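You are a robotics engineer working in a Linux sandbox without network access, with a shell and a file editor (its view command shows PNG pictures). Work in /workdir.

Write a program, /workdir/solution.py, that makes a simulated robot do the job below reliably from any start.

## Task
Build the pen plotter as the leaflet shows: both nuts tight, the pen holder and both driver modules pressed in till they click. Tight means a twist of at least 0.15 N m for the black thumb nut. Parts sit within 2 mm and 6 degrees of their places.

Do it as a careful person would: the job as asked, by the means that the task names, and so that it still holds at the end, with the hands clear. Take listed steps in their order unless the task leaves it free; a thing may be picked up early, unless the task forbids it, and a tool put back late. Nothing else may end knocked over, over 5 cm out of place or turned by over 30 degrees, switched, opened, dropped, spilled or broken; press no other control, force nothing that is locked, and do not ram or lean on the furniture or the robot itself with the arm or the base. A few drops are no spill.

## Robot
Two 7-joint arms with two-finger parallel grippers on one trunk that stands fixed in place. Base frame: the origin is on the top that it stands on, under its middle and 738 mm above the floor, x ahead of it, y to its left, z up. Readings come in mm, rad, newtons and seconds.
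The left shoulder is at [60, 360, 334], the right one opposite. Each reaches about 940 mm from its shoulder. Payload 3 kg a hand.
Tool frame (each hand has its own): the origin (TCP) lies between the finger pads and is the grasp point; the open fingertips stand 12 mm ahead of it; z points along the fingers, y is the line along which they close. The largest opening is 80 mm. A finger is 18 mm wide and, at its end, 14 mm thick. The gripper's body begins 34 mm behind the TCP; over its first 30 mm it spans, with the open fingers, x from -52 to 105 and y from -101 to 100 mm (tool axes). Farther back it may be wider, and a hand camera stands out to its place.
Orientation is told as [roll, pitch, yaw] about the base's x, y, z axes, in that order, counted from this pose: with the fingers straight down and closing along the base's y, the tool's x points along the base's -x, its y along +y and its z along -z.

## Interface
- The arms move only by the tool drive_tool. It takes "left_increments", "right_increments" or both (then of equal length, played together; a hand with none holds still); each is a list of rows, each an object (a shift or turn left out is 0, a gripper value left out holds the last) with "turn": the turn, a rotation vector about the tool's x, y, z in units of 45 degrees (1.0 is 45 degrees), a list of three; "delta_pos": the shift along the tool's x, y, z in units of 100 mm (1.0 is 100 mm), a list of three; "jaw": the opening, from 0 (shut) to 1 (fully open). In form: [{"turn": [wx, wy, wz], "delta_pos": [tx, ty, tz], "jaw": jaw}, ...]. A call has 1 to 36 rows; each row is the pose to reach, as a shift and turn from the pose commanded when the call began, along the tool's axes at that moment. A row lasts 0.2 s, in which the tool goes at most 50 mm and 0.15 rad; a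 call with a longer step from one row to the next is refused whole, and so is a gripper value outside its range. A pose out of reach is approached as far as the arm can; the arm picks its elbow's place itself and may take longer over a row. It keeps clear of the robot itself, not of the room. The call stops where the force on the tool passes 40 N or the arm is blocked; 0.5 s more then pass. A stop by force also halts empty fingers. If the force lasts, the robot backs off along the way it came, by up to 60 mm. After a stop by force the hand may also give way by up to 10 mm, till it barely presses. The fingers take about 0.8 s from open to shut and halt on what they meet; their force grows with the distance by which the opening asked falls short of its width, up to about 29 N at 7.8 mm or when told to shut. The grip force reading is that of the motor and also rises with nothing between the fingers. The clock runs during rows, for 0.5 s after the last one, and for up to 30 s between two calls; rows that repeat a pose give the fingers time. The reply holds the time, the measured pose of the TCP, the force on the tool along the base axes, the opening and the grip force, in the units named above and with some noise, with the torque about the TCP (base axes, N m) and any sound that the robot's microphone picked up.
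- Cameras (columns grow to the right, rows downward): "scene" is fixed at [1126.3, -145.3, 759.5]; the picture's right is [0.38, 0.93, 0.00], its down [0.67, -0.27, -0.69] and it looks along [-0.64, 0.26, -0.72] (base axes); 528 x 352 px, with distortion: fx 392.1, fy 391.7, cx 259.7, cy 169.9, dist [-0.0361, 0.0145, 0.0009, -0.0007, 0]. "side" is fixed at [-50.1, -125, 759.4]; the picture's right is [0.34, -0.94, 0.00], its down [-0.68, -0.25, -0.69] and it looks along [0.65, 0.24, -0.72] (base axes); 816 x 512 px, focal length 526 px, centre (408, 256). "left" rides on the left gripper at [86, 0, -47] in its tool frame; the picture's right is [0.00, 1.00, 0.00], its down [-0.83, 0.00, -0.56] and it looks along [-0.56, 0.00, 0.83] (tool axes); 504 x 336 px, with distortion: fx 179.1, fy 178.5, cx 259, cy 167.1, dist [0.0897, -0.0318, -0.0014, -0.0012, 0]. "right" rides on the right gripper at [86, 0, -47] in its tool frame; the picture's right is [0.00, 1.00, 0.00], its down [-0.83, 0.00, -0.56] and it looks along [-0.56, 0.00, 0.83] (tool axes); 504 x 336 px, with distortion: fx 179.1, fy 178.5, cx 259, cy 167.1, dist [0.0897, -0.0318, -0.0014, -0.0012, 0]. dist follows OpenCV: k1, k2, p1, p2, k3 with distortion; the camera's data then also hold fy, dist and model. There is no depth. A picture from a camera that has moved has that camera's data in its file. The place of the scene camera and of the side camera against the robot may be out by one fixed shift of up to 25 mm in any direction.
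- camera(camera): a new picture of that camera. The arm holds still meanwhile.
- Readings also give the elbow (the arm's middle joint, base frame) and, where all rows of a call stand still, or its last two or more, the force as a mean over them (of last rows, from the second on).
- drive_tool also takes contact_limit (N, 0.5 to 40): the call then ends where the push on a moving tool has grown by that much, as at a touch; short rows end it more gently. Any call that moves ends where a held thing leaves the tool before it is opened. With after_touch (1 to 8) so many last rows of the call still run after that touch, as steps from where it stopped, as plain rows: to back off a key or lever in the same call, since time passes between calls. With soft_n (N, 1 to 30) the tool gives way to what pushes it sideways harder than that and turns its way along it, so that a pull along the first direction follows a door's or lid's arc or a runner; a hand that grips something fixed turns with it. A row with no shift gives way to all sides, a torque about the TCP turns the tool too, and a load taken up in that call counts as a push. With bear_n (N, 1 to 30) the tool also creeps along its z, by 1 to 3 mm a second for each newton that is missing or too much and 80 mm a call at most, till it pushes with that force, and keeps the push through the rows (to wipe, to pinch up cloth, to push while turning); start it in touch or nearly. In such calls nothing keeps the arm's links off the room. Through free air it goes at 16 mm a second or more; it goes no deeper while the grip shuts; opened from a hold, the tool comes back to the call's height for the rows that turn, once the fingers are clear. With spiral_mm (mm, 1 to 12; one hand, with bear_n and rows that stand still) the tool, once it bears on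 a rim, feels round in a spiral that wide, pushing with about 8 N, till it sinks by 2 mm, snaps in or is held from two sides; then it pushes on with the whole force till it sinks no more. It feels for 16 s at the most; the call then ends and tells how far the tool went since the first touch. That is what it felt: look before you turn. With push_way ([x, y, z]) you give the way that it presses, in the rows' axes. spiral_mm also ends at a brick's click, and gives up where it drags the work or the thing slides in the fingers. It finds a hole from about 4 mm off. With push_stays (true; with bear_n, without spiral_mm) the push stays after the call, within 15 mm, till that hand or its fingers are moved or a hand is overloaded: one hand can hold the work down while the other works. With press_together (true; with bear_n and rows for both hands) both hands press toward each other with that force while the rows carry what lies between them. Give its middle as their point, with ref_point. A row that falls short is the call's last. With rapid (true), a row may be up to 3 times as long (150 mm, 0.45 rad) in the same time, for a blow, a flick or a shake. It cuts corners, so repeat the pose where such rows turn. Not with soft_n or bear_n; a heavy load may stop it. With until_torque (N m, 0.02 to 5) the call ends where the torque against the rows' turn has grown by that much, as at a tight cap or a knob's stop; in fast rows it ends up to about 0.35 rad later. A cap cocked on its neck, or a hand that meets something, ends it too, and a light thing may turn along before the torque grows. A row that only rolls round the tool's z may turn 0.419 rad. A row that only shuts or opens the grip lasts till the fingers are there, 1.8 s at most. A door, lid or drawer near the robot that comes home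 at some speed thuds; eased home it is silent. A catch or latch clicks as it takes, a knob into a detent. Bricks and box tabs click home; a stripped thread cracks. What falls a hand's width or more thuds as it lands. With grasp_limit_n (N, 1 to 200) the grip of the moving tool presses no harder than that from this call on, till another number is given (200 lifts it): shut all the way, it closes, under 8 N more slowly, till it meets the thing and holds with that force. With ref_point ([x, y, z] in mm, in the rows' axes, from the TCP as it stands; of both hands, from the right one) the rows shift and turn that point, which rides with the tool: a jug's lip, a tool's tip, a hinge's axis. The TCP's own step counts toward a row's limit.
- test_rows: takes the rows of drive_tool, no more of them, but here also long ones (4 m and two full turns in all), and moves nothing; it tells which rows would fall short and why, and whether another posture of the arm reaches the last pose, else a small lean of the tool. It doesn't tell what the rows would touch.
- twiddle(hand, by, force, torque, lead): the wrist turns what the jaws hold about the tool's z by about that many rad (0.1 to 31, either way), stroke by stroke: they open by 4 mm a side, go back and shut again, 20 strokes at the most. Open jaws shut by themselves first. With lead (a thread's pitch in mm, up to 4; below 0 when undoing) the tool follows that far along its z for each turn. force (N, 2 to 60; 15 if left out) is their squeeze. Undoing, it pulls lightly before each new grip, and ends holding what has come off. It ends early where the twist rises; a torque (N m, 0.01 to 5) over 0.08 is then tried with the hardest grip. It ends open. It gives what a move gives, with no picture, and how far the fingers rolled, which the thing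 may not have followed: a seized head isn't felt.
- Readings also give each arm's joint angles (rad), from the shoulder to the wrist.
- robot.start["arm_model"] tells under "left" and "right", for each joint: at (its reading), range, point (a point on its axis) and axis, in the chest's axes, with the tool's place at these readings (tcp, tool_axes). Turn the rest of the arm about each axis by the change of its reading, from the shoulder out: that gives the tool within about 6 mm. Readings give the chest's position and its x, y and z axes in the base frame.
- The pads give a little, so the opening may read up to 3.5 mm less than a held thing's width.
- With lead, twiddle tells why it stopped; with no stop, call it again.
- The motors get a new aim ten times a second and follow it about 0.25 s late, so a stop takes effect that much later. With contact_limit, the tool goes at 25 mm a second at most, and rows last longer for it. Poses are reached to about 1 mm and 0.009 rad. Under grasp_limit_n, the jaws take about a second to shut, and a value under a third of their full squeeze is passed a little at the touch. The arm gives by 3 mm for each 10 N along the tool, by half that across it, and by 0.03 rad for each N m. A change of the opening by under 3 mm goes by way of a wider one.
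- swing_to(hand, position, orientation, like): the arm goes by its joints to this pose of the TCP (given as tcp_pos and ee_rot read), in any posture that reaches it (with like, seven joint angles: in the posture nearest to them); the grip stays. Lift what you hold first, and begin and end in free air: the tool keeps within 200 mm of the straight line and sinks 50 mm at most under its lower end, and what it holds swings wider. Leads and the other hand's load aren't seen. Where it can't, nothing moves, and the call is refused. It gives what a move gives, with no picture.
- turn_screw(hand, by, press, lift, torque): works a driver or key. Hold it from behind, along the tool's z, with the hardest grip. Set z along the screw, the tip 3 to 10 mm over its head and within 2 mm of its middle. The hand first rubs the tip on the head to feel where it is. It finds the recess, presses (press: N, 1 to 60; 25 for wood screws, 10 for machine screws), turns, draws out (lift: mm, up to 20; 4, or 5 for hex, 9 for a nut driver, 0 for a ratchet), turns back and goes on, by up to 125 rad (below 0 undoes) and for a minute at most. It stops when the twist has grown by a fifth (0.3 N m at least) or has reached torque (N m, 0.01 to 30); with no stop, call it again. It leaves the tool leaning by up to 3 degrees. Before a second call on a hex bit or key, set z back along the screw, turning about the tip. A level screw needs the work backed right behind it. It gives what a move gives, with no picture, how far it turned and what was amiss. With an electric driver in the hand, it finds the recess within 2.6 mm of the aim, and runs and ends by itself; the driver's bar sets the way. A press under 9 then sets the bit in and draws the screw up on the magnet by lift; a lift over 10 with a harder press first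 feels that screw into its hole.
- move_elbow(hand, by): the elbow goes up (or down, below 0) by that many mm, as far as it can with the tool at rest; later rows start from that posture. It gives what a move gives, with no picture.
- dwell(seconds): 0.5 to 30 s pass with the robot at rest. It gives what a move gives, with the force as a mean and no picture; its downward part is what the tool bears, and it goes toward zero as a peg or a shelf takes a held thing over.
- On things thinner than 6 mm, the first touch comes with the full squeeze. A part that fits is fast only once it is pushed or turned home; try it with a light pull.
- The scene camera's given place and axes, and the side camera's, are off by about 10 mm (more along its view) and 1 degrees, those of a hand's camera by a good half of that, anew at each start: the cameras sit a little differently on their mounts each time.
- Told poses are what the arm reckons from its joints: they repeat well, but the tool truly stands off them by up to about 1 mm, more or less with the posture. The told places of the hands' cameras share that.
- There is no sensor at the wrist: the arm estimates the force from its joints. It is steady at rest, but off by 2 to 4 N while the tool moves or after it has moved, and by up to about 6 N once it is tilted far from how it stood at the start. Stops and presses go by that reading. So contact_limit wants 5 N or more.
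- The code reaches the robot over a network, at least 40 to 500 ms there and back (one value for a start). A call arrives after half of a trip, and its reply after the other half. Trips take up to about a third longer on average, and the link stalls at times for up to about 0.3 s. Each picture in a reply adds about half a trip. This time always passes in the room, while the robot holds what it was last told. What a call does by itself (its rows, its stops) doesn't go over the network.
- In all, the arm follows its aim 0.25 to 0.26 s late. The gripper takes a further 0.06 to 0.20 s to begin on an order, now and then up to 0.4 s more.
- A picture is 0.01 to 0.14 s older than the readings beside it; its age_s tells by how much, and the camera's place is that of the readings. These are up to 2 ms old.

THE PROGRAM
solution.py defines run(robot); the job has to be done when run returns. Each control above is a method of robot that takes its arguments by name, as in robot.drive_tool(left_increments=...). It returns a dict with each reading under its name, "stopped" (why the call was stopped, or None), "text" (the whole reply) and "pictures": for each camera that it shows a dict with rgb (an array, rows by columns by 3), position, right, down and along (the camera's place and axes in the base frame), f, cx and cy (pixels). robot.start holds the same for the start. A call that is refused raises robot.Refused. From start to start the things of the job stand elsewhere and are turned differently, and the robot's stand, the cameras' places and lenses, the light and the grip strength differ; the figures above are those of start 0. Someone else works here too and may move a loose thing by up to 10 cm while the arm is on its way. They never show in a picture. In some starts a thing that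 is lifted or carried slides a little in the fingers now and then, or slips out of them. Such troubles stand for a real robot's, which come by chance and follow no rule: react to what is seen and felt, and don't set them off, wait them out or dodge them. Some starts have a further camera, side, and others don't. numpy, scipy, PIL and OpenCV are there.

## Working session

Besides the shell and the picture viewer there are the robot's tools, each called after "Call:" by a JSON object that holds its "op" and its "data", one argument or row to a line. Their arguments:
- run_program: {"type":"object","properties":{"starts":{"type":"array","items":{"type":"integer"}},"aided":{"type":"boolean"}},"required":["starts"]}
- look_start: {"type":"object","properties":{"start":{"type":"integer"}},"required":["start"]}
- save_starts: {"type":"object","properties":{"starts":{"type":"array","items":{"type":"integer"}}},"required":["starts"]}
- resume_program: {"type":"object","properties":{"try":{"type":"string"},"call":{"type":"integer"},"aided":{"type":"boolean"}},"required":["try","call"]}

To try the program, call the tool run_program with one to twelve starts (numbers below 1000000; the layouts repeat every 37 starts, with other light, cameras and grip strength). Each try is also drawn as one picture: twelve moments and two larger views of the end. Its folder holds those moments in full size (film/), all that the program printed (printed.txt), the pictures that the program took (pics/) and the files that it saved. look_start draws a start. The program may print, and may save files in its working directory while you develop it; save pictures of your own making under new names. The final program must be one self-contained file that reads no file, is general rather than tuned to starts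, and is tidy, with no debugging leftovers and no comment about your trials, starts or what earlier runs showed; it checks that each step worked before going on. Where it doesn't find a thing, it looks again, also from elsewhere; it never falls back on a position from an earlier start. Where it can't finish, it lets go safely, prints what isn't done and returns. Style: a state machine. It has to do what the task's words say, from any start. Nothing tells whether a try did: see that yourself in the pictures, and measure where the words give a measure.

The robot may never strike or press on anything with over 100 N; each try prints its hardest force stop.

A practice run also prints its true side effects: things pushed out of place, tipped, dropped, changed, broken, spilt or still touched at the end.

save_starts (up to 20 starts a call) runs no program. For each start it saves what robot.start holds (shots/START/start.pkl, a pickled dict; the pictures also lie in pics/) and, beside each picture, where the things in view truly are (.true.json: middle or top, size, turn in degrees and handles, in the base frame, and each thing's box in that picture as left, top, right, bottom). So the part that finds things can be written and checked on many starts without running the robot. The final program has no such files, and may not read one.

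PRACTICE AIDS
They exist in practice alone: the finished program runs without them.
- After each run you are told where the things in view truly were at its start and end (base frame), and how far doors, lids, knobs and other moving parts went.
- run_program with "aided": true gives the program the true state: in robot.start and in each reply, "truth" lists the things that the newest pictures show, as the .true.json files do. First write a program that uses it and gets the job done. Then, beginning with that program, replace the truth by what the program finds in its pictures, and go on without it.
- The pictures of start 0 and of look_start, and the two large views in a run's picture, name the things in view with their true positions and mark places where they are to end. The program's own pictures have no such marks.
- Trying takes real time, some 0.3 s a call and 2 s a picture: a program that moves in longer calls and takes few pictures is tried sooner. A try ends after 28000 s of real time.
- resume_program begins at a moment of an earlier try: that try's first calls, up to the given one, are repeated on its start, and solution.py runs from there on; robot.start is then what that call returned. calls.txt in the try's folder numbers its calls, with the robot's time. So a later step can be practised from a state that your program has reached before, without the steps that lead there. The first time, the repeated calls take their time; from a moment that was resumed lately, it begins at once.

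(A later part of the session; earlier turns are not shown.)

```bash
cd /workdir && cat src/a_geometry.py src/b_shape.py src/c_parts.py
```

```text
import itertools
from collections import Counter
from dataclasses import dataclass
from functools import cache, cached_property

import cv2
import numpy as np
from scipy import ndimage
from scipy.spatial import ConvexHull, cKDTree
from scipy.spatial.transform import Rotation

# ----------------------------------------------------------------------------
# Poses: 4 x 4 matrices, lengths in mm, angles in degrees unless said otherwise
# ----------------------------------------------------------------------------

X, Y, Z = np.eye(3)
inv = np.linalg.inv
norm = np.linalg.norm


def frame(rotation, origin=(0, 0, 0)):
    T = np.eye(4)
    T[:3, :3], T[:3, 3] = rotation, origin
    return T


def pose(x=0, y=0, z=0, yaw=0, pitch=0, roll=0):
    return frame(Rotation.from_euler('xyz', [roll, pitch, yaw], degrees=True).as_matrix(), (x, y, z))


def from_twist(twist):
    """The pose of a shift (mm) followed by a rotation vector (rad)."""
    return frame(Rotation.from_rotvec(twist[3:]).as_matrix(), twist[:3])


def to_twist(T):
    return np.r_[T[:3, 3], Rotation.from_matrix(T[:3, :3]).as_rotvec()]


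def apply(T, points):
    return np.asarray(points, float) @ T[:3, :3].T + T[:3, 3]


def shifted(T, shift):
    return frame(T[:3, :3], T[:3, 3] + shift)


def raised(T, height):
    return shifted(T, Z * height)


def yaw_of(T):
    return np.degrees(np.arctan2(T[1, 0], T[0, 0]))


def lean_of(T):
    return np.degrees(np.arccos(np.clip(T[2, 2], -1, 1)))


def unit(vector):
    return vector / norm(vector)


def wrap(angle):
    return (angle + 180) % 360 - 180


def apart(A, B):
    """Distance and angle between two poses."""
    twist = to_twist(inv(A) @ B)
    return norm(twist[:3]), np.degrees(norm(twist[3:]))


def between(A, B, share):
    return A @ from_twist(to_twist(inv(A) @ B) * share)


def outside(hull, points):
    """About how far each point lies outside a convex hull; below 0 inside."""
    return (points @ hull.equations[:, :-1].T + hull.equations[:, -1]).max(-1)


def farthest_apart(points, count):
    chosen = [points[norm(points - points.mean(0), axis=1).argmax()]]
    while len(chosen) < count:
        chosen.append(points[cKDTree(chosen).query(points)[0].argmax()])
    return np.array(chosen)


def spread(shift, turn):
    """Standard deviations of a pose: three shifts (mm) and three turns (degrees)."""
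    return np.r_[np.broadcast_to(shift, 3), np.radians(np.broadcast_to(turn, 3))]


# ----------------------------------------------------------------------------
# Shapes: coloured boxes and round bars, with the edges that a picture shows of them
# ----------------------------------------------------------------------------

EDGE_STEP = 1.5


class Shape:
    def __init__(self):
        self.boxes, self.box_colours = np.zeros((0, 2, 3)), []
        self.bars, self.bar_colours = [], []
        self.marks = []
        self.points = np.zeros((0, 3))
        self.tangents = np.zeros((0, 3))

    def line(self, a, b, trim=1.5):
        a, b = np.array(a, float), np.array(b, float)
        length = norm(b - a)
        if length > 2 * trim + 1:
            steps = np.linspace(trim, length - trim, min(70, int(length / EDGE_STEP + 0.37)))
            self._add_edge(a + np.outer(steps / length, b - a), (b - a) / length)
        return self

    def rectangle(self, x, y, z, width, depth):
        corners = [(x + i * width / 2, y + j * depth / 2, z) for i, j in ((-1, -1), (1, -1), (1, 1), (-1, 1))]
        for k in range(4):
            self.line(corners[k - 1], corners[k])
        return self

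    def circle(self, x, y, z, diameter):
        angles = np.linspace(0, 2 * np.pi, max(16, int(np.pi * diameter / EDGE_STEP)), endpoint=False)
        cos, sin, nil = np.cos(angles), np.sin(angles), 0 * angles
        self._add_edge(np.c_[cos, sin, nil] * diameter / 2 + (x, y, z), np.c_[-sin, cos, nil])
        return self

    def solid(self, colour, x, y, foot, top, width, depth):
        """A box without edges."""
        corners = [(x - width / 2, y - depth / 2, foot), (x + width / 2, y + depth / 2, top)]
        self.boxes = np.concatenate([self.boxes, [corners]])
        self.box_colours.append(colour)
        return self

    def block(self, colour, x, y, foot, top, width, depth, foot_edge=True):
        self.solid(colour, x, y, foot, top, width, depth).rectangle(x, y, top, width, depth)
        for i, j in itertools.product((-0.5, 0.5), repeat=2):
            self.line((x + i * width, y + j * depth, foot), (x + i * width, y + j * depth, top), 2)
        return self.rectangle(x, y, foot, width, depth) if foot_edge else self

    def pocket(self, colour, x, y, foot, top, width, depth, wall, mouth=1.3):
        """Four walls round a hollow whose visible rim lies `mouth` under their top."""
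        for side in (-1, 1):
            self.solid(colour, x + side * (width - wall) / 2, y, foot, top - mouth, wall, depth)
            self.solid(colour, x, y + side * (depth - wall) / 2, foot, top - mouth, width, wall)
            self.solid(colour, x + side * (width - 1) / 2, y, foot, top, 1, depth)
            self.solid(colour, x, y + side * (depth - 1) / 2, foot, top, width, 1)
        self.rectangle(x, y, top - mouth, width - 2 * wall, depth - 2 * wall)
        return self.rectangle(x, y, top, width, depth).rectangle(x, y, foot, width, depth)

    def bar(self, colour, start, axis, length, diameter, flanks=True):
        """A cylinder from `start` along the axis with that index."""
        self.bars.append((np.array(start, float), axis, length, diameter / 2, flanks))
        self.bar_colours.append(colour)
        return self

    def drum(self, colour, foot, top, diameter):
        self.circle(0, 0, foot, diameter).circle(0, 0, top, diameter)
        return self.bar(colour, (0, 0, foot), 2, top - foot, diameter)

    def label(self, colour, x, y, z, width, depth):
        self.marks.append((colour, np.array([x, y, z]), np.array([width / 2, depth / 2, 0.1]), np.inf))
        return self.rectangle(x, y, z, width, depth)

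    def hole(self, x, y, z, diameter):
        self.marks.append(('black', np.array([x, y, z]), np.array([diameter / 2, diameter / 2, 0.1]), 2))
        return self.circle(x, y, z, diameter)

    def _add_edge(self, points, tangents):
        self.points = np.vstack([self.points, points])
        self.tangents = np.vstack([self.tangents, np.broadcast_to(tangents, points.shape)])

    def edges(self, eye):
        """Points and tangents of all edges, the flanks of the bars as seen from `eye` included."""
        points, tangents = [self.points], [self.tangents]
        for start, axis, length, radius, flanks in self.bars:
            along = np.eye(3)[axis]
            toward = (eye - start) * (1 - along)
            distance = norm(toward)
            if not flanks or distance < radius + 2:
                continue
            toward /= distance
            cos = radius / distance
            steps = np.linspace(1, length - 1, max(2, int(length / EDGE_STEP + 0.37)))
            for side in (-1, 1):
                flank = radius * (cos * toward + side * np.sqrt(1 - cos * cos) * np.cross(along, toward))
                points.append(start + flank + np.outer(steps, along))
                tangents.append(np.tile(along, (len(steps), 1)))
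        return np.vstack(points), np.vstack(tangents)

    def depths(self, eye, rays, margin=0.0):
        """For each solid and ray from `eye`, the multiple of the ray at which it enters, or infinity."""
        rays = np.where(np.abs(rays) < 1e-9, 1e-9, rays)
        enter, leave = np.zeros((len(self.boxes), len(rays))), np.inf
        for k in range(3):
            a = (self.boxes[:, :1, k] - margin - eye[k]) / rays[:, k]
            b = (self.boxes[:, 1:, k] + margin - eye[k]) / rays[:, k]
            enter, leave = np.maximum(enter, np.minimum(a, b)), np.minimum(leave, np.maximum(a, b))
        depths = [np.where((0 < enter) & (enter < leave), enter, np.inf)]
        for start, axis, length, radius, _ in self.bars:
            across = [k for k in range(3) if k != axis]
            offset, flat = (eye - start)[across], rays[:, across]
            square = (flat * flat).sum(1)
            middle = -(flat @ offset) / square
            half = np.sqrt(np.maximum(middle ** 2 - (offset @ offset - (radius + margin) ** 2) / square, 0))
            a = (start[axis] - margin - eye[axis]) / rays[:, axis]
            b = (start[axis] + length + margin - eye[axis]) / rays[:, axis]
            enter, leave = np.maximum(middle - half, np.minimum(a, b)), np.minimum(middle + half, np.maximum(a, b))
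            depths.append(np.where((0 < enter) & (enter < leave), enter, np.inf))
        return np.vstack(depths)

    def hides(self, eye, points, margin):
        """Which of the points are hidden from `eye` by this shape, grown by `margin`."""
        rays = points - eye
        return self.depths(eye, rays, margin).min(0) < 1 - max(0.5, 3 * margin) / norm(rays, axis=1)

    def paint(self, eye, rays):
        """For each ray the index of the colour that it meets (-1 for none), and its depth."""
        depths = self.depths(eye, rays)
        depth = depths.min(0)
        hit = np.flatnonzero(np.isfinite(depth))
        colours = np.full(len(rays), -1)
        palette = np.array([COLOURS.index(colour) for colour in self.box_colours + self.bar_colours])
        colours[hit] = palette[depths[:, hit].argmin(0)]
        points = eye + rays[hit] * depth[hit, None]
        for colour, middle, half, order in self.marks:
            colours[hit[norm((points - middle) / half, order, axis=1) < 1]] = COLOURS.index(colour)
        return colours, depth

    def cloud(self, step):
        """Points all over the shape's solids, about `step` apart."""
        def run(low, high):
            return np.linspace(low, high, int((high - low) / step) + 2)
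        points = []
        for low, high in self.boxes:
            grid = np.stack(np.meshgrid(*map(run, low, high)), -1).reshape(-1, 3)
            points.append(grid[((grid == low) | (grid == high)).any(1)])
        for start, axis, length, radius, _ in self.bars:
            angles = np.linspace(0, 2 * np.pi, 4 * max(3, int(2 * radius / step)), endpoint=False)
            ring = np.roll(np.c_[0 * angles, np.cos(angles), np.sin(angles)], axis, 1) * radius
            points += [start + ring + k * np.eye(3)[axis] for k in run(0, length)]
        return np.vstack(points)

    @cached_property
    def probes(self):
        """A few hundred points spread through the shape's outline, to sample its colours by."""
        points = self.cloud(np.ptp(self.cloud(50), axis=0).max() / 50)
        points = points[np.random.default_rng(0).permutation(len(points))[:300]]
        return points + 0.06 * (points.mean(0) - points)

    def centre_of_mass(self):
        masses = [np.prod(high - low) for low, high in self.boxes]
        masses += [np.pi * radius ** 2 * length for _, _, length, radius, _ in self.bars]
        middles = [*self.boxes.mean(1)]
        middles += [start + np.eye(3)[axis] * length / 2 for start, axis, length, *_ in self.bars]
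        return np.average(middles, 0, masses)

    def distances(self, points):
        """How far each point lies outside the shape; below 0 inside."""
        beyond = np.maximum(self.boxes[:, None, 0] - points, points - self.boxes[:, None, 1])
        for start, axis, length, radius, _ in self.bars:
            along, across = (points - start)[:, axis], norm(np.delete(points - start, axis, 1), axis=1)
            beyond = np.concatenate([beyond, [np.c_[across - radius, -along, along - length]]])
        return (norm(np.maximum(beyond, 0), axis=2) + np.minimum(beyond.max(2), 0)).min(0)


# ----------------------------------------------------------------------------
# The kit. Each part's frame has x to the right, y to the back and z up from its foot,
# as the part sits in the plotter; the base's origin lies on its top face.
# ----------------------------------------------------------------------------

# Each colour as ranges of warmth, greenness and brightness: logarithms, counted from the mat's.
TONES = {
    'mat': ((-0.04, 0.025), (-0.02, 0.02), (-0.6, 0.3)),
    'steel': ((0.05, 0.14), (-0.04, 0.02), (-0.55, 0.5)),
    'grey': ((0.05, 0.3), (-0.01, 0.04), (-0.9, 0.5)),
    'slate': ((-0.1, 0.2), (-0.04, 0.1), (-3, -0.45)),
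    'black': ((-0.4, 1.8), (-0.3, 0.5), (-3, -0.85)),
    'plug': ((-0.1, 0.3), (-0.08, 0.1), (-3, -0.35)),
    'white': ((0, 0.18), (-0.04, 0.03), (0.27, 0.9)),
    'paper': ((0.11, 0.24), (-0.02, 0.04), (-0.7, 0.5)),
    'cream': ((0.23, 0.5), (0.045, 0.12), (-0.3, 0.5)),
    'teal': ((-0.7, -0.15), (0.06, 0.35), (-1.4, 0.2)),
    'red': ((0.3, 1.4), (-0.5, -0.09), (-1.3, 0.3)),
    'yellow': ((0.85, 2.3), (0.22, 0.8), (-1.4, 0.4)),
    'purple': ((-0.5, 0.25), (-0.8, -0.2), (-1.6, 0.2)),
    'blue': ((-1.5, -0.35), (-0.25, 0.02), (-1.4, 0.1)),
    'orange': ((0.45, 1.3), (-0.04, 0.11), (-0.6, 0.4)),
    'brass': ((0.3, 1.2), (0.02, 0.22), (-1.1, 0.2)),
    'wood': ((0.42, 0.9), (0.01, 0.12), (-1.1, 0.3)),
    'table': ((0.25, 1.1), (0, 0.16), (-1.1, 0.5)),
}
TONE_SOFTNESS = (0.025, 0.025, 0.15)
COLOURS = list(TONES)
MAT_TOP = 2.0
STUDS = ((-88, 30), (88, 30))


def base_shape():
    shape = Shape().block('steel', 0, 0, -12, -1, 212, 170).label('cream', -71, -70.9, -1, 60.4, 11.2)
    for x, y in ((-18, 57), (-18, -57), (44, -66.4), (88, -66.4)):
        shape.bar('steel', (x, y, 0), 2, 6, 5.2)
    for x, y in STUDS:
        shape.bar('steel', (x, y, 0), 2, 82, 5.8)
    return shape


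def sled_shape():
    shape = Shape().block('slate', 0, 0, 0, 7.7, 56, 130).hole(-18, 57, 7.7, 6.6).hole(-18, -57, 7.7, 6.6)
    shape.hole(-18, 57, 0, 6.6).hole(-18, -57, 0, 6.6)
    shape.pocket('slate', 14, 48, 7.7, 13.7, 25, 25, 3).block('grey', -6, -18, 7.7, 21.6, 30, 40, False)
    shape.bar('grey', (-23, -48, 9.3), 1, 96, 3, False).bar('grey', (3, -48, 9.3), 1, 84, 3, False)
    return shape.bar('grey', (-6, -6, 21.6), 2, 5, 5).bar('grey', (-6, -30, 21.6), 2, 5, 5)


def motor_shape():
    shape = Shape().block('grey', 0, 0, 0.4, 17.3, 16.9, 16.9).label('orange', 0, 2, 17.3, 10.1, 8.2)
    return shape.bar('brass', (0, -59, 10), 1, 50, 2.9)


def bed_shape():
    shape = Shape().block('white', 0, 0, 0, 8.9, 58, 58)
    return shape.label('red', 0, 26, 8.9, 22, 4).label('red', 0, -26, 8.9, 22, 4)


def controller_shape():
    shape = Shape().block('red', 0, 0, 0, 8.8, 58, 42).hole(-22, -14, 8.8, 6).hole(22, -14, 8.8, 6)
    shape.hole(-22, -14, 0, 6).hole(22, -14, 0, 6)
    return shape.pocket('black', -14, 6, 8.8, 15.7, 19.2, 12.2, 2.3).pocket('black', 14, 6, 8.8, 15.7, 19.2, 12.2, 2.3)


def module_shape():
    shape = Shape().block('plug', 0, 0, 0, 7.3, 14, 7).block('purple', 0, 0, 7.3, 11.2, 20, 15)
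    for k in range(-2, 3):
        shape.block('purple', 3.17 * k, 0, 11.2, 21, 1.4, 13, False)
    return shape


def spacer_shape():
    return Shape().drum('grey', 0, 63.8, 19.8).hole(0, 0, 63.8, 6.4).hole(0, 0, 0, 6.4)


def gantry_shape():
    shape = Shape().block('teal', 0, 0, 0, 9.8, 202, 36).hole(-88, 0, 9.8, 6.7).hole(88, 0, 9.8, 6.7)
    shape.hole(-88, 0, 0, 6.7).hole(88, 0, 0, 6.7)
    shape.pocket('slate', 46, 5, 9.8, 15.8, 25, 25, 3).pocket('slate', -6, -6, 9.8, 19.8, 20, 14, 2.9)
    return shape.bar('grey', (-69, 14, 11.5), 0, 97, 3, False)


def nut_shape():
    shape = Shape().drum('slate', 5.3, 14.5, 24.2).hole(0, 0, 14.5, 6.2)
    return shape.bar('slate', (0, 0, 0), 2, 5.3, 13, False).circle(0, 0, 0, 12.6).hole(0, 0, 0, 6.6)


def holder_shape():
    shape = Shape().block('yellow', 0, 0, 10, 24, 22, 60).block('yellow', 0, 23, 0, 10, 14, 8)
    return shape.hole(0, -19, 24, 10.5).hole(0, -19, 10, 10.5)


def pen_shape():
    shape = Shape().bar('blue', (0, 0, 8), 2, 55, 9.5).bar('blue', (0, 0, 0), 2, 8, 4, False)
    return shape.bar('blue', (0, 0, 63), 2, 29, 14.6).circle(0, 0, 63, 14.6).bar('blue', (0, 0, 92), 2, 3, 9, False)


def rack_shape():
    return Shape().block('wood', 0, 0, 0, 16, 100, 160).block('wood', 28, 29, 16, 40, 26, 26)


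def leaflet_shape():
    return Shape().block('paper', 0, 148.5, -3, 0, 420, 297, False)


def hand_shape(gap):
    """The gripper in its tool frame; the first four boxes are the fingers."""
    shape = Shape()
    for side in (-1, 1):
        shape.solid('black', 0, side * (gap / 2 + 7), -6, 12, 19, 14)
        shape.solid('grey', 0, side * (gap / 2 + 13), -34, -6, 23, 26)
    shape.solid('grey', 0, 0, -60, -34, 44, 204).solid('grey', 0, 0, -126, -60, 54, 208)
    shape.solid('grey', 0, 0, -126, -55, 66, 90).solid('grey', 0, 22, -170, -115, 88, 132)
    shape.solid('black', -40.5, 0, -84, -43, 25, 38)
    return shape.solid('black', 87.5, 0, -84, -46, 37, 26).solid('black', 52.5, 0, -98, -62, 55, 12)


@dataclass
class Pinch:
    """Where the fingers may take a part: closing along its x or y, their tips one of `floors` above its foot."""
    across: str
    width: float
    floors: tuple
    height: float
    shifts: tuple = (0,)
    cost: float = 0
    centre: tuple = (0, 0)


class Kind:
    """A sort of part. `rest` is how it lies as supplied, and it looks the same after a turn by `symmetry`."""

    def __init__(self, name, shape, rest, symmetry, pinches=()):
        self.name, self.shape, self.rest, self.symmetry, self.pinches = name, shape, rest, symmetry, pinches
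        self.size = np.ptp(shape.cloud(50), axis=0).max()
        self.cloud = shape.cloud(np.clip(self.size / 40, 3, 8))
        self.middle = (self.cloud.min(0) + self.cloud.max(0)) / 2
        self.balance = shape.centre_of_mass()
        self.hull = ConvexHull(self.cloud)
        self.corners = self.cloud[self.hull.vertices]
        turns = [pose(roll=180)] if symmetry == ROUND else [pose(roll=180), pose(pitch=180), pose(yaw=180)]
        turns += [pose(pitch=90), pose(pitch=-90)] * (name in ('motor', 'module'))
        self.flips = [pose(*self.middle) @ turn @ pose(*-self.middle) for turn in turns]

    def settle(self, downs):
        """For directions of gravity in the part's frame, those that hold once it has toppled to rest."""
        normals = self.hull.equations[:, :3]
        heights = -normals @ self.balance - self.hull.equations[:, 3]
        for _ in range(6):
            downs = normals[(downs @ (normals.T / heights)).argmax(1)]
        return downs

    def toppled(self, T):
        """The pose to which it tips from T on a level surface."""
        down = T[:3, :3] @ self.settle(-T[2:3, :3])[0]
        corners = apply(T, self.corners)
        pivot = corners[corners[:, 2].argmin()]
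        T = frame(Rotation.align_vectors([-Z], [down])[0].as_matrix(), pivot) @ pose(*-pivot) @ T
        return raised(T, pivot[2] - apply(T, self.corners)[:, 2].min())

    def stands(self, T):
        """Whether it stands on its foot in the pose T."""
        return max(T[2, 2], -T[2, :3] @ self.settle(-Z[None])[0]) > np.cos(np.radians(2.5))

    def turns(self, T):
        """The turns about its own axis that leave it looking as it does in the pose T."""
        return np.arange(0, 360, self.symmetry) if self.symmetry else np.arange(0, 360, 15) - yaw_of(T)


ROUND = 0
ON_MAT = pose(z=MAT_TOP)
BASE = Kind('base', base_shape(), pose(z=18), 360)
RACK = Kind('rack', rack_shape(), ON_MAT, 360)
LEAFLET = Kind('leaflet', leaflet_shape(), pose(z=4, roll=62.5), 360)
SLED = Kind('sled', sled_shape(), ON_MAT, 360, [
    Pinch('x', 56, (1.5, 3.5), 5, (-8, -16, 0, -24)), Pinch('y', 40, (12, 15), 17, cost=3, centre=(-6, -18))])
MOTOR = Kind('motor', motor_shape(), ON_MAT, 360, [
    Pinch('x', 18, (7.5, 10.5), 12, (-1,)), Pinch('y', 18, (12.7,), 15, cost=6)])
BED = Kind('bed', bed_shape(), ON_MAT, 180, [
    Pinch('x', 58, (1.5, 4), 5, (0, -8, 8)), Pinch('y', 58, (1.5, 4), 5, (0, -8, 8))])
CONTROLLER = Kind('controller', controller_shape(), ON_MAT, 360, [
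    Pinch('y', 42, (1.5, 4), 5, (0, -6, -12, -16)), Pinch('x', 58, (1.5, 4), 5, (0, -6, 6))])
MODULE = Kind('module', module_shape(), pose(z=11), 180, [Pinch('x', 14, (13.5,), 17), Pinch('y', 13, (13.2,), 17)])
SPACER = Kind('spacer', spacer_shape(), ON_MAT, ROUND, [Pinch('y', 20, (46,), 55)])
GANTRY = Kind('gantry', gantry_shape(), ON_MAT, 360, [Pinch('y', 36, (1.5, 4.5), 6, (2, -8, 12))])
NUT = Kind('nut', nut_shape(), ON_MAT, ROUND, [Pinch('y', 24, (3,), 10)])
HOLDER = Kind('holder', holder_shape(), pose(z=8), 360, [
    Pinch('x', 22, (12, 16), 19, (14, 0, 20)), Pinch('y', 60, (12, 15, 17.5), 19, (0, -4))])
PEN = Kind('pen', pen_shape(), pose(z=8), ROUND, [Pinch('y', 15, (70,), 80)])
RACK_DEPTH = {MODULE: 8, HOLDER: 11, PEN: 36}


@dataclass
class Step:
    """A step of the leaflet: a part goes `stroke` mm down onto its `seat` in the frame of an earlier step's part."""
    name: str
    kind: Kind
    parent: str
    seat: np.ndarray
    stroke: float
    fastening: str = None


STEPS = [
    Step('sled', SLED, 'base', pose(), 6),
    Step('sled motor', MOTOR, 'sled', pose(14, 48, 8), 6),
    Step('paper bed', BED, 'sled', pose(-6, -18, 22), 6),
    Step('controller', CONTROLLER, 'base', pose(66, -52.4), 6),
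    Step('right module', MODULE, 'controller', pose(14, 6, 9), 7, 'click'),
    Step('left module', MODULE, 'controller', pose(-14, 6, 9), 7, 'click'),
    Step('left spacer', SPACER, 'base', pose(*STUDS[0]), 82),
    Step('right spacer', SPACER, 'base', pose(*STUDS[1]), 82),
    Step('gantry', GANTRY, 'base', pose(0, 30, 64), 18),
    Step('left nut', NUT, 'base', pose(*STUDS[0], 74), 8, 'screw'),
    Step('right nut', NUT, 'base', pose(*STUDS[1], 74), 8, 'screw'),
    Step('gantry motor', MOTOR, 'gantry', pose(46, 5, 10, -90), 6),
    Step('pen holder', HOLDER, 'gantry', pose(-6, -29, 10), 10, 'click'),
    Step('pen', PEN, 'pen holder', pose(0, -19, -39), 63),
]
```

```bash
cd /workdir && cat src/d_fit.py src/e_arm.py
```

```text
# ----------------------------------------------------------------------------
# Measuring: shapes are fitted to the edges in the pictures
# ----------------------------------------------------------------------------

PIXEL_SPREAD = 1.0
LEAST_EDGE = 5.0


class Unknown:
    """A pose that is being estimated, with its prior; a spread of 0 holds that axis fixed."""

    def __init__(self, prior, deviations, start=None):
        self.prior = prior.copy()
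        self.T = (prior if start is None else start).copy()
        self.deviations = np.maximum(deviations, 1e-6)
        self.error = self.deviations


def chained(links):
    """The product of a chain of poses and unknowns, and the frame of each unknown in it."""
    T, frames = np.eye(4), []
    for link in links:
        T = T @ (link.T if isinstance(link, Unknown) else link)
        if isinstance(link, Unknown):
            frames.append((link, T))
    return T, frames


class View:
    """A picture, its lens, and the chain of poses that leads to its camera."""

    def __init__(self, picture):
        self.rgb = picture['rgb'].astype(np.float32)
        self.height, self.width = self.rgb.shape[:2]
        self.focal = np.array([picture['f'], picture.get('fy', picture['f'])])
        self.centre = np.array([picture['cx'], picture['cy']])
        self.distortion = np.array(picture.get('dist', np.zeros(5)), float)
        axes = np.column_stack([picture['right'], picture['down'], picture['along']])
        self.told = frame(Rotation.from_matrix(axes).as_matrix(), picture['position'])
        self.links = [self.told]
        self.hand = self.slack = None
        self.blockers = []
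        self.tones = self.likeness = self.free = None

    @property
    def camera(self):
        return chained(self.links)[0]

    def pixels(self, points):
        """Pixel of each point (camera frame), and whether it lies in the picture."""
        depth = np.maximum(points[..., 2], 1e-3)
        x, y = points[..., 0] / depth, points[..., 1] / depth
        k1, k2, p1, p2, k3 = self.distortion
        r2 = np.minimum(x * x + y * y, 3.0)
        radial = 1 + r2 * (k1 + r2 * (k2 + r2 * k3))
        bent = np.stack([x * radial + 2 * p1 * x * y + p2 * (r2 + 2 * x * x),
                         y * radial + p1 * (r2 + 2 * y * y) + 2 * p2 * x * y], -1)
        uv = bent * self.focal + self.centre
        inside = (r2 < 3.0) & (uv > 4).all(-1) & (uv < (self.width - 5, self.height - 5)).all(-1)
        return uv, inside

    def rays(self, step):
        """The ray (camera frame) through the middle of each square of `step` pixels, row by row."""
        lens = np.array([[self.focal[0], 0, self.centre[0]], [0, self.focal[1], self.centre[1]], [0, 0, 1]])
        pixels = np.dstack(np.meshgrid(np.arange(0, self.width, step), np.arange(0, self.height, step)))
        rays = cv2.undistortPoints(pixels.reshape(-1, 1, 2) + (step - 1) / 2, lens, self.distortion)[:, 0]
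        return np.c_[rays, np.ones(len(rays))]

    def project(self, points):
        return self.pixels(apply(inv(self.camera), points))

    def sample(self, image, uv, method=cv2.INTER_LINEAR):
        uv = np.clip(uv, -1e3, 1e4).astype(np.float32)
        return cv2.remap(image, uv[..., 0], uv[..., 1], method, borderMode=cv2.BORDER_REPLICATE)


class Sight:
    """One shape, placed by a chain of poses, in one view; `others` (shape, chain) may hide it."""

    def __init__(self, view, shape, links, others=()):
        self.view, self.shape, self.links, self.others = view, shape, links, list(others)

    def to_camera(self):
        return inv(self.view.camera) @ chained(self.links)[0]

    def hidden(self, eye, points):
        """Which points of this shape lie behind other shapes."""
        hidden, T = np.zeros(len(points), bool), chained(self.links)[0]
        for shape, links in self.others + self.view.blockers:
            N = inv(chained(links)[0]) @ T
            hidden |= shape.hides(apply(N, eye), apply(N, points), 0.4)
        return hidden

    def choose_edges(self):
        """Keeps the edge points that the view shows, clear of each other."""
        M = self.to_camera()
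        eye = inv(M)[:3, 3]
        points, tangents = self.shape.edges(eye)
        uv, inside = self.view.pixels(apply(M, points))
        way = self.view.pixels(apply(M, points + 0.2 * tangents))[0] - uv
        keep = np.flatnonzero(inside & (norm(way, axis=1) > 0.04))
        keep = keep[~self.shape.hides(eye, points[keep], -0.15)]
        keep = keep[~self.hidden(eye, points[keep])]
        uv, way = uv[keep], way[keep] / norm(way[keep], axis=1)[:, None]
        normals = np.c_[-way[:, 1], way[:, 0]]
        clear = np.ones(len(keep), bool)
        if len(keep):
            i, j = cKDTree(uv).query_pairs(3.0, output_type='ndarray').T
            gap = np.abs(((uv[j] - uv[i]) * normals[i]).sum(1))
            crowded = (gap > 0.6) & (gap < 2.2) & (np.abs((way[i] * way[j]).sum(1)) > 0.95)
            clear[np.r_[i[crowded], j[crowded]]] = False
        self.chosen = keep[clear]
        self.points, self.normals = points[self.chosen], normals[clear]

    def match(self, reach):
        """Finds for each edge point the picture's edge within `reach` pixels across it."""
        self.choose_edges()
        self.found, self.strength = np.zeros((0, 2)), np.zeros(0)
        if not len(self.points):
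            return
        uv = self.view.pixels(apply(self.to_camera(), self.points))[0]
        steps = np.arange(-reach - 1, reach + 1.01, 0.5)
        across = uv[:, None] + steps[:, None] * self.normals[:, None]
        along = self.normals[:, None, ::-1] * (1, -1)
        profile = sum(self.view.sample(self.view.rgb, across + k * along, cv2.INTER_CUBIC) for k in (-1, 0, 1)) / 3
        slope = norm(profile[:, 2:] - profile[:, :-2], axis=2)
        left, middle, right = slope[:, :-2], slope[:, 1:-1], slope[:, 2:]
        steps = steps[2:-2]
        merit = np.sqrt(middle) * ((middle >= left) & (middle > right)) * np.exp(-(steps / reach) ** 2)
        best = np.arange(len(uv)), merit.argmax(1)
        fine = 0.25 * (right - left)[best] / np.maximum((2 * middle - left - right)[best], 1e-3)
        self.found = uv + (steps[best[1]] + np.clip(fine, -0.25, 0.25))[:, None] * self.normals
        self.strength = np.where(merit[best] > 0, middle[best], 0)

    def misfit(self, points=None):
        uv = self.view.pixels(apply(self.to_camera(), self.points if points is None else points))[0]
        return ((uv - self.found) * self.normals).sum(1)

    def weights(self, misfit, scale):
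        trust = np.clip((self.strength - LEAST_EDGE) / (3 * LEAST_EDGE), 0, 1)
        return trust / (1 + (misfit / scale) ** 2) ** 2 / PIXEL_SPREAD ** 2

    def gradients(self):
        """The misfit, and its derivative by the twist of each unknown that takes part."""
        T, movers = chained(self.links)
        misfit = self.misfit()
        slope = np.stack([self.misfit(self.points + 0.01 * axis) - misfit for axis in np.eye(3)], 1) / 0.01
        derivatives = []
        for sign, frames in ((1, movers), (-1, chained(self.view.links)[1])):
            for unknown, F in frames:
                N = inv(F) @ T
                g = sign * slope @ N[:3, :3].T
                derivatives.append((unknown, np.hstack([g, np.cross(apply(N, self.points), g)])))
        return misfit, derivatives

    def agreeing(self):
        """The number of edge points that lie on an edge of the picture."""
        return int(((np.abs(self.misfit()) < 0.8) & (self.strength > LEAST_EDGE)).sum()) if len(self.points) else 0


def agreement(sights):
    """The share of edge points that agree; it tends to a half where there are few of them."""
    return (sum(s.agreeing() for s in sights) + 2) / (sum(len(s.points) for s in sights) + 4)


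def fit(sights, unknowns, reaches=(5, 3, 2, 1.5)):
    """Robust least squares over the unknowns; gives the share of edge points that agree."""
    slot = {id(u): slice(6 * k, 6 * k + 6) for k, u in enumerate(unknowns)}
    deviations = np.concatenate([u.deviations for u in unknowns])
    for reach in reaches:
        for sight in sights:
            sight.match(reach)
        for scale in (0.8 * reach, 0.5 * reach, 0.4 * reach):
            H = np.eye(len(deviations))
            b = np.concatenate([to_twist(inv(u.T) @ u.prior) for u in unknowns]) / deviations
            for sight in sights:
                if len(sight.points):
                    misfit, derivatives = sight.gradients()
                    J = np.zeros((len(misfit), len(deviations)))
                    for unknown, derivative in derivatives:
                        if id(unknown) in slot:
                            J[:, slot[id(unknown)]] += derivative * unknown.deviations
                    weighted = J.T * sight.weights(misfit, scale)
                    H += weighted @ J
                    b -= weighted @ misfit
            step = np.linalg.solve(H, b) * deviations
            for u in unknowns:
                u.T = u.T @ from_twist(step[slot[id(u)]])
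    errors = np.sqrt(np.diag(inv(H))) * deviations
    for u in unknowns:
        u.error = errors[slot[id(u)]]
    return agreement(sights)


# ----------------------------------------------------------------------------
# The arms
# ----------------------------------------------------------------------------

DOWN = frame(np.diag([-1.0, 1.0, -1.0]))
CAMERA = frame(np.column_stack([(0, 1, 0), (-0.82646, 0, -0.56299), (-0.56299, 0, 0.82646)]), (86, 0, -47))
WRIST = (0, 0, -207)
FULL_OPEN = 80.0
MOST_ROWS = 36
LIMIT_MARGIN = 0.08
ELBOW_OUT = 1.17
LEAST_BEND = 0.15
TOUCH = 6.0


class Trouble(Exception):
    """A step didn't go as planned; the state machine decides what to do about it."""


def hand_pose(x, y, z, yaw=0, pitch=0):
    """A tool pose, counted from fingers down; a positive pitch lifts the hand's camera."""
    return pose(x, y, z, yaw, pitch) @ DOWN


def camera_at(x, y, z, yaw, pitch):
    """The tool pose that puts the hand's camera at a place."""
    tool = hand_pose(x, y, z, yaw, pitch)
    return shifted(tool, -tool[:3, :3] @ CAMERA[:3, 3])


def heading_of(tool):
    return np.degrees(np.arctan2(-tool[0, 1], tool[1, 1]))


class Arm:
    def __init__(self, robot, side):
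        self.robot, self.side = robot, side
        model = robot.start['arm_model'][side]
        chest = frame(np.array(robot.start['chest axes']).T, robot.start['chest position'])
        self.model_joints = np.array(model['at'])
        self.limits = np.array(model['range'])
        self.model_points = apply(chest, model['point'])
        self.model_axes = np.array([chest[:3, :3] @ axis / norm(axis) for axis in np.array(model['axis'])])
        self.model_tool = chest @ frame(Rotation.from_matrix(np.array(model['tool_axes']).T).as_matrix(), model['tcp'])
        self.shoulder = self.model_points[0]
        self.sense = np.sign(self.model_axes[0, 2])
        self.mount = Unknown(np.eye(4), spread((6, 6, 9), 0.7))
        self.calibrated = False
        self.load = self.load_gap = None
        self.heard = ''
        self.read(robot.start)

    def read(self, reply, aim=None):
        """Takes in a reply; rows count from the pose last commanded, which `self.aim` keeps track of."""
        def reading(name):
            return np.array(reply[f'{self.side}_{name}'], float)
        self.tool = frame(Rotation.from_euler('xyz', reading('ee_rot')).as_matrix(), reading('tcp_pos')) @ DOWN
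        self.joints, self.force = reading('joint angles'), reading('ft_force')
        self.torque, self.gap = reading('wrist_torque'), float(reading('finger_gap'))
        self.aim = self.tool if aim is None or apart(aim, self.tool)[0] > 2 else between(aim, self.tool, 0.3)
        self.heard += str(reply.get('heard') or '')
        if self.load and not self.holds():
            raise Trouble(f'the {self.load.kind.name} has left the fingers')
        return reply

    def holds(self):
        return self.load is not None and abs(self.gap - self.load_gap) < 2.5

    def kinematics(self, joints):
        """The tool's pose, and a point and the direction of each joint's axis."""
        turns = Rotation.from_rotvec(self.model_axes * (joints - self.model_joints)[:, None]).as_matrix()
        T, points, axes = np.eye(4), [], []
        for turn, point, axis in zip(turns, self.model_points, self.model_axes):
            points.append(apply(T, point))
            axes.append(T[:3, :3] @ axis)
            T = T @ frame(turn, point - turn @ point)
        return T @ self.model_tool, np.array(points), np.array(axes)

    def linearised(self, joints, tool):
        """What is missing to a pose, its derivative by the joints, and the joints' points and axes."""
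        reached, points, axes = self.kinematics(joints)
        turn = Rotation.from_matrix(tool[:3, :3] @ reached[:3, :3].T).as_rotvec()
        J = np.vstack([np.cross(axes, reached[:3, 3] - points).T, 200 * axes.T])
        return np.r_[tool[:3, 3] - reached[:3, 3], 200 * turn], J, points, axes

    def elbow_side(self, points):
        """How far the elbow stands out of the upright plane through shoulder and wrist, and that plane's normal."""
        normal = np.cross(Z, points[5] - self.shoulder)
        normal *= np.sign(self.shoulder[1]) / norm(normal)
        return (points[3] - self.shoulder) @ normal, normal

    def bearing(self, tool):
        wrist = apply(tool, WRIST) - self.shoulder
        return np.degrees(np.arctan2(wrist[1], wrist[0]))

    def heading(self, tool):
        """The hand's heading, in that turn of the wrist which lies within its range."""
        middle = self.bearing(tool) - self.sense * np.degrees(self.limits[6].mean())
        return middle + wrap(heading_of(tool) - middle)

    def posture(self, tool, seed=None):
        """Joint angles that reach a pose with the elbow as upright as may be, or None."""
        if norm(apply(tool, WRIST) - self.shoulder) > 810:
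            return None
        low, high = self.limits[:, 0] + LIMIT_MARGIN, self.limits[:, 1] - LIMIT_MARGIN
        low[5] = LEAST_BEND
        if seed is None:
            bearing = self.bearing(tool)
            seed = np.radians([self.sense * bearing, 23, 0, 115, 0, 43, self.sense * (bearing - self.heading(tool))])
        joints = np.clip(seed, low, high)
        for _ in range(40):
            error, J, points, axes = self.linearised(joints, tool)
            side, normal = self.elbow_side(points)
            elbow = np.cross(axes, points[3] - points) @ normal * (np.arange(7) < 3)
            error, J = np.r_[error, -0.02 * side], np.vstack([J, 0.02 * elbow])
            pull = J.T @ error
            J = J * ~(((joints <= low) & (pull < 0)) | ((joints >= high) & (pull > 0)))
            step = np.linalg.solve(J.T @ J + (4 + norm(error[:6])) * np.eye(7), J.T @ error)
            step *= min(1, 0.4 / (np.abs(step).max() + 1e-9))
            joints = np.clip(joints + step, low, high)
            if np.abs(step).max() < 2e-3:
                break
        distance, angle = apart(self.kinematics(joints)[0], tool)
        tucked_in = abs(side) < 30 and points[3, 1] / self.shoulder[1] < ELBOW_OUT
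        return joints if distance < 1.5 and angle < 0.7 and tucked_in and 0.52 < joints[3] < 2.88 else None

    def lift_elbow(self):
        """Brings the elbow back to the upright posture that the plans count on, if it has drifted."""
        if abs(self.elbow_side(self.kinematics(self.joints)[1])[0]) > 40:
            self.read(self.robot.move_elbow(hand=self.side, by=200))

    def steady(self, poses):
        """Through how many of the poses the arm can go, by least turns of its joints, before its elbow strays."""
        joints = self.joints
        for count, tool in enumerate(poses):
            for _ in range(3):
                error, J, points, _ = self.linearised(joints, tool)
                joints = joints + J.T @ np.linalg.solve(J @ J.T + np.eye(6), error)
            side = self.elbow_side(points)[0]
            if count >= 3 and (abs(side) > 85 or side > 40 and points[3, 1] / self.shoulder[1] > ELBOW_OUT):
                return count
        return len(poses)

    def line(self, start, goal, step):
        """Poses `step` mm apart from `start` to `goal`, turning the way round that the wrist allows."""
        headings = self.heading(start), self.heading(goal)
        tilts = [pose(yaw=-heading) @ frame(T[:3, :3]) for heading, T in zip(headings, (start, goal))]
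        angle = abs(headings[1] - headings[0]) + apart(*tilts)[1]
        count = max(1, int(np.ceil(apart(start, goal)[0] / step)), int(np.ceil(angle / min(7, step / 3))))
        return [pose(*(start[:3, 3] + share * (goal - start)[:3, 3]), np.interp(share, (0, 1), headings))
                @ between(*tilts, share) for share in np.arange(1, count + 1) / count]

    def increments(self, poses, opening=None):
        jaw = {} if opening is None else {'jaw': float(np.clip(opening / FULL_OPEN, 0, 1))}
        return {f'{self.side}_increments': [
            {'delta_pos': (twist[:3] / 100).tolist(), 'turn': (twist[3:] / (np.pi / 4)).tolist(), **jaw}
            for twist in (to_twist(inv(self.aim) @ T) for T in poses)]}

    def drive(self, poses, opening=None, **options):
        """Plays the poses as rows, in as many calls as it takes, and gives the reply of the last call."""
        while True:
            count = next((k for k, T in enumerate(poses[:MOST_ROWS]) if k and apart(self.aim, T)[1] > 160), MOST_ROWS)
            batch, poses = poses[:count], poses[count:]
            reply = self.robot.drive_tool(**self.increments(batch, opening), **options)
            self.read(reply, None if reply['stopped'] else batch[-1])
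            if not poses or reply['stopped'] or apart(self.tool, batch[-1])[0] > 8:
                return reply

    def lines(self, corners, step):
        return [T for start, goal in zip(corners, corners[1:]) for T in self.line(start, goal, step)]

    def move(self, *goals, step=30, opening=None):
        """Goes through the goals by straight lines, or raises Trouble."""
        poses = self.lines([self.aim, *goals], step)
        came = [self.aim] + poses
        reply = self.drive(poses + poses[-1:], opening)
        if reply['stopped']:
            reached = int(np.argmin([sum(apart(self.tool, T)) for T in came]))
            self.drive(self.line(self.aim, came[max(0, reached - 2)], 15))
            raise Trouble(f'the {self.side} arm met something: {reply["stopped"]}')
        if 2 < apart(self.tool, goals[-1])[0] < 15:
            self.drive(self.line(self.aim, goals[-1], step) + poses[-1:])
        distance, angle = apart(self.tool, goals[-1])
        if distance > 4 or angle > 2:
            raise Trouble(f'the {self.side} hand did not arrive')

    def feel(self, goal, step, limit=TOUCH):
        """Goes toward the goal until it touches something, and tells whether it did."""
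        return bool(self.drive(self.line(self.aim, goal, step), contact_limit=limit)['stopped'])

    def push(self, force, seconds, **options):
        """Bears straight down with a force."""
        rows = self.increments([self.aim] * int(5 * seconds))
        self.read(self.robot.drive_tool(**rows, bear_n=force, push_way=(-self.aim[2, :3]).tolist(), **options))

    def set_opening(self, opening):
        self.drive([self.aim], opening)
```

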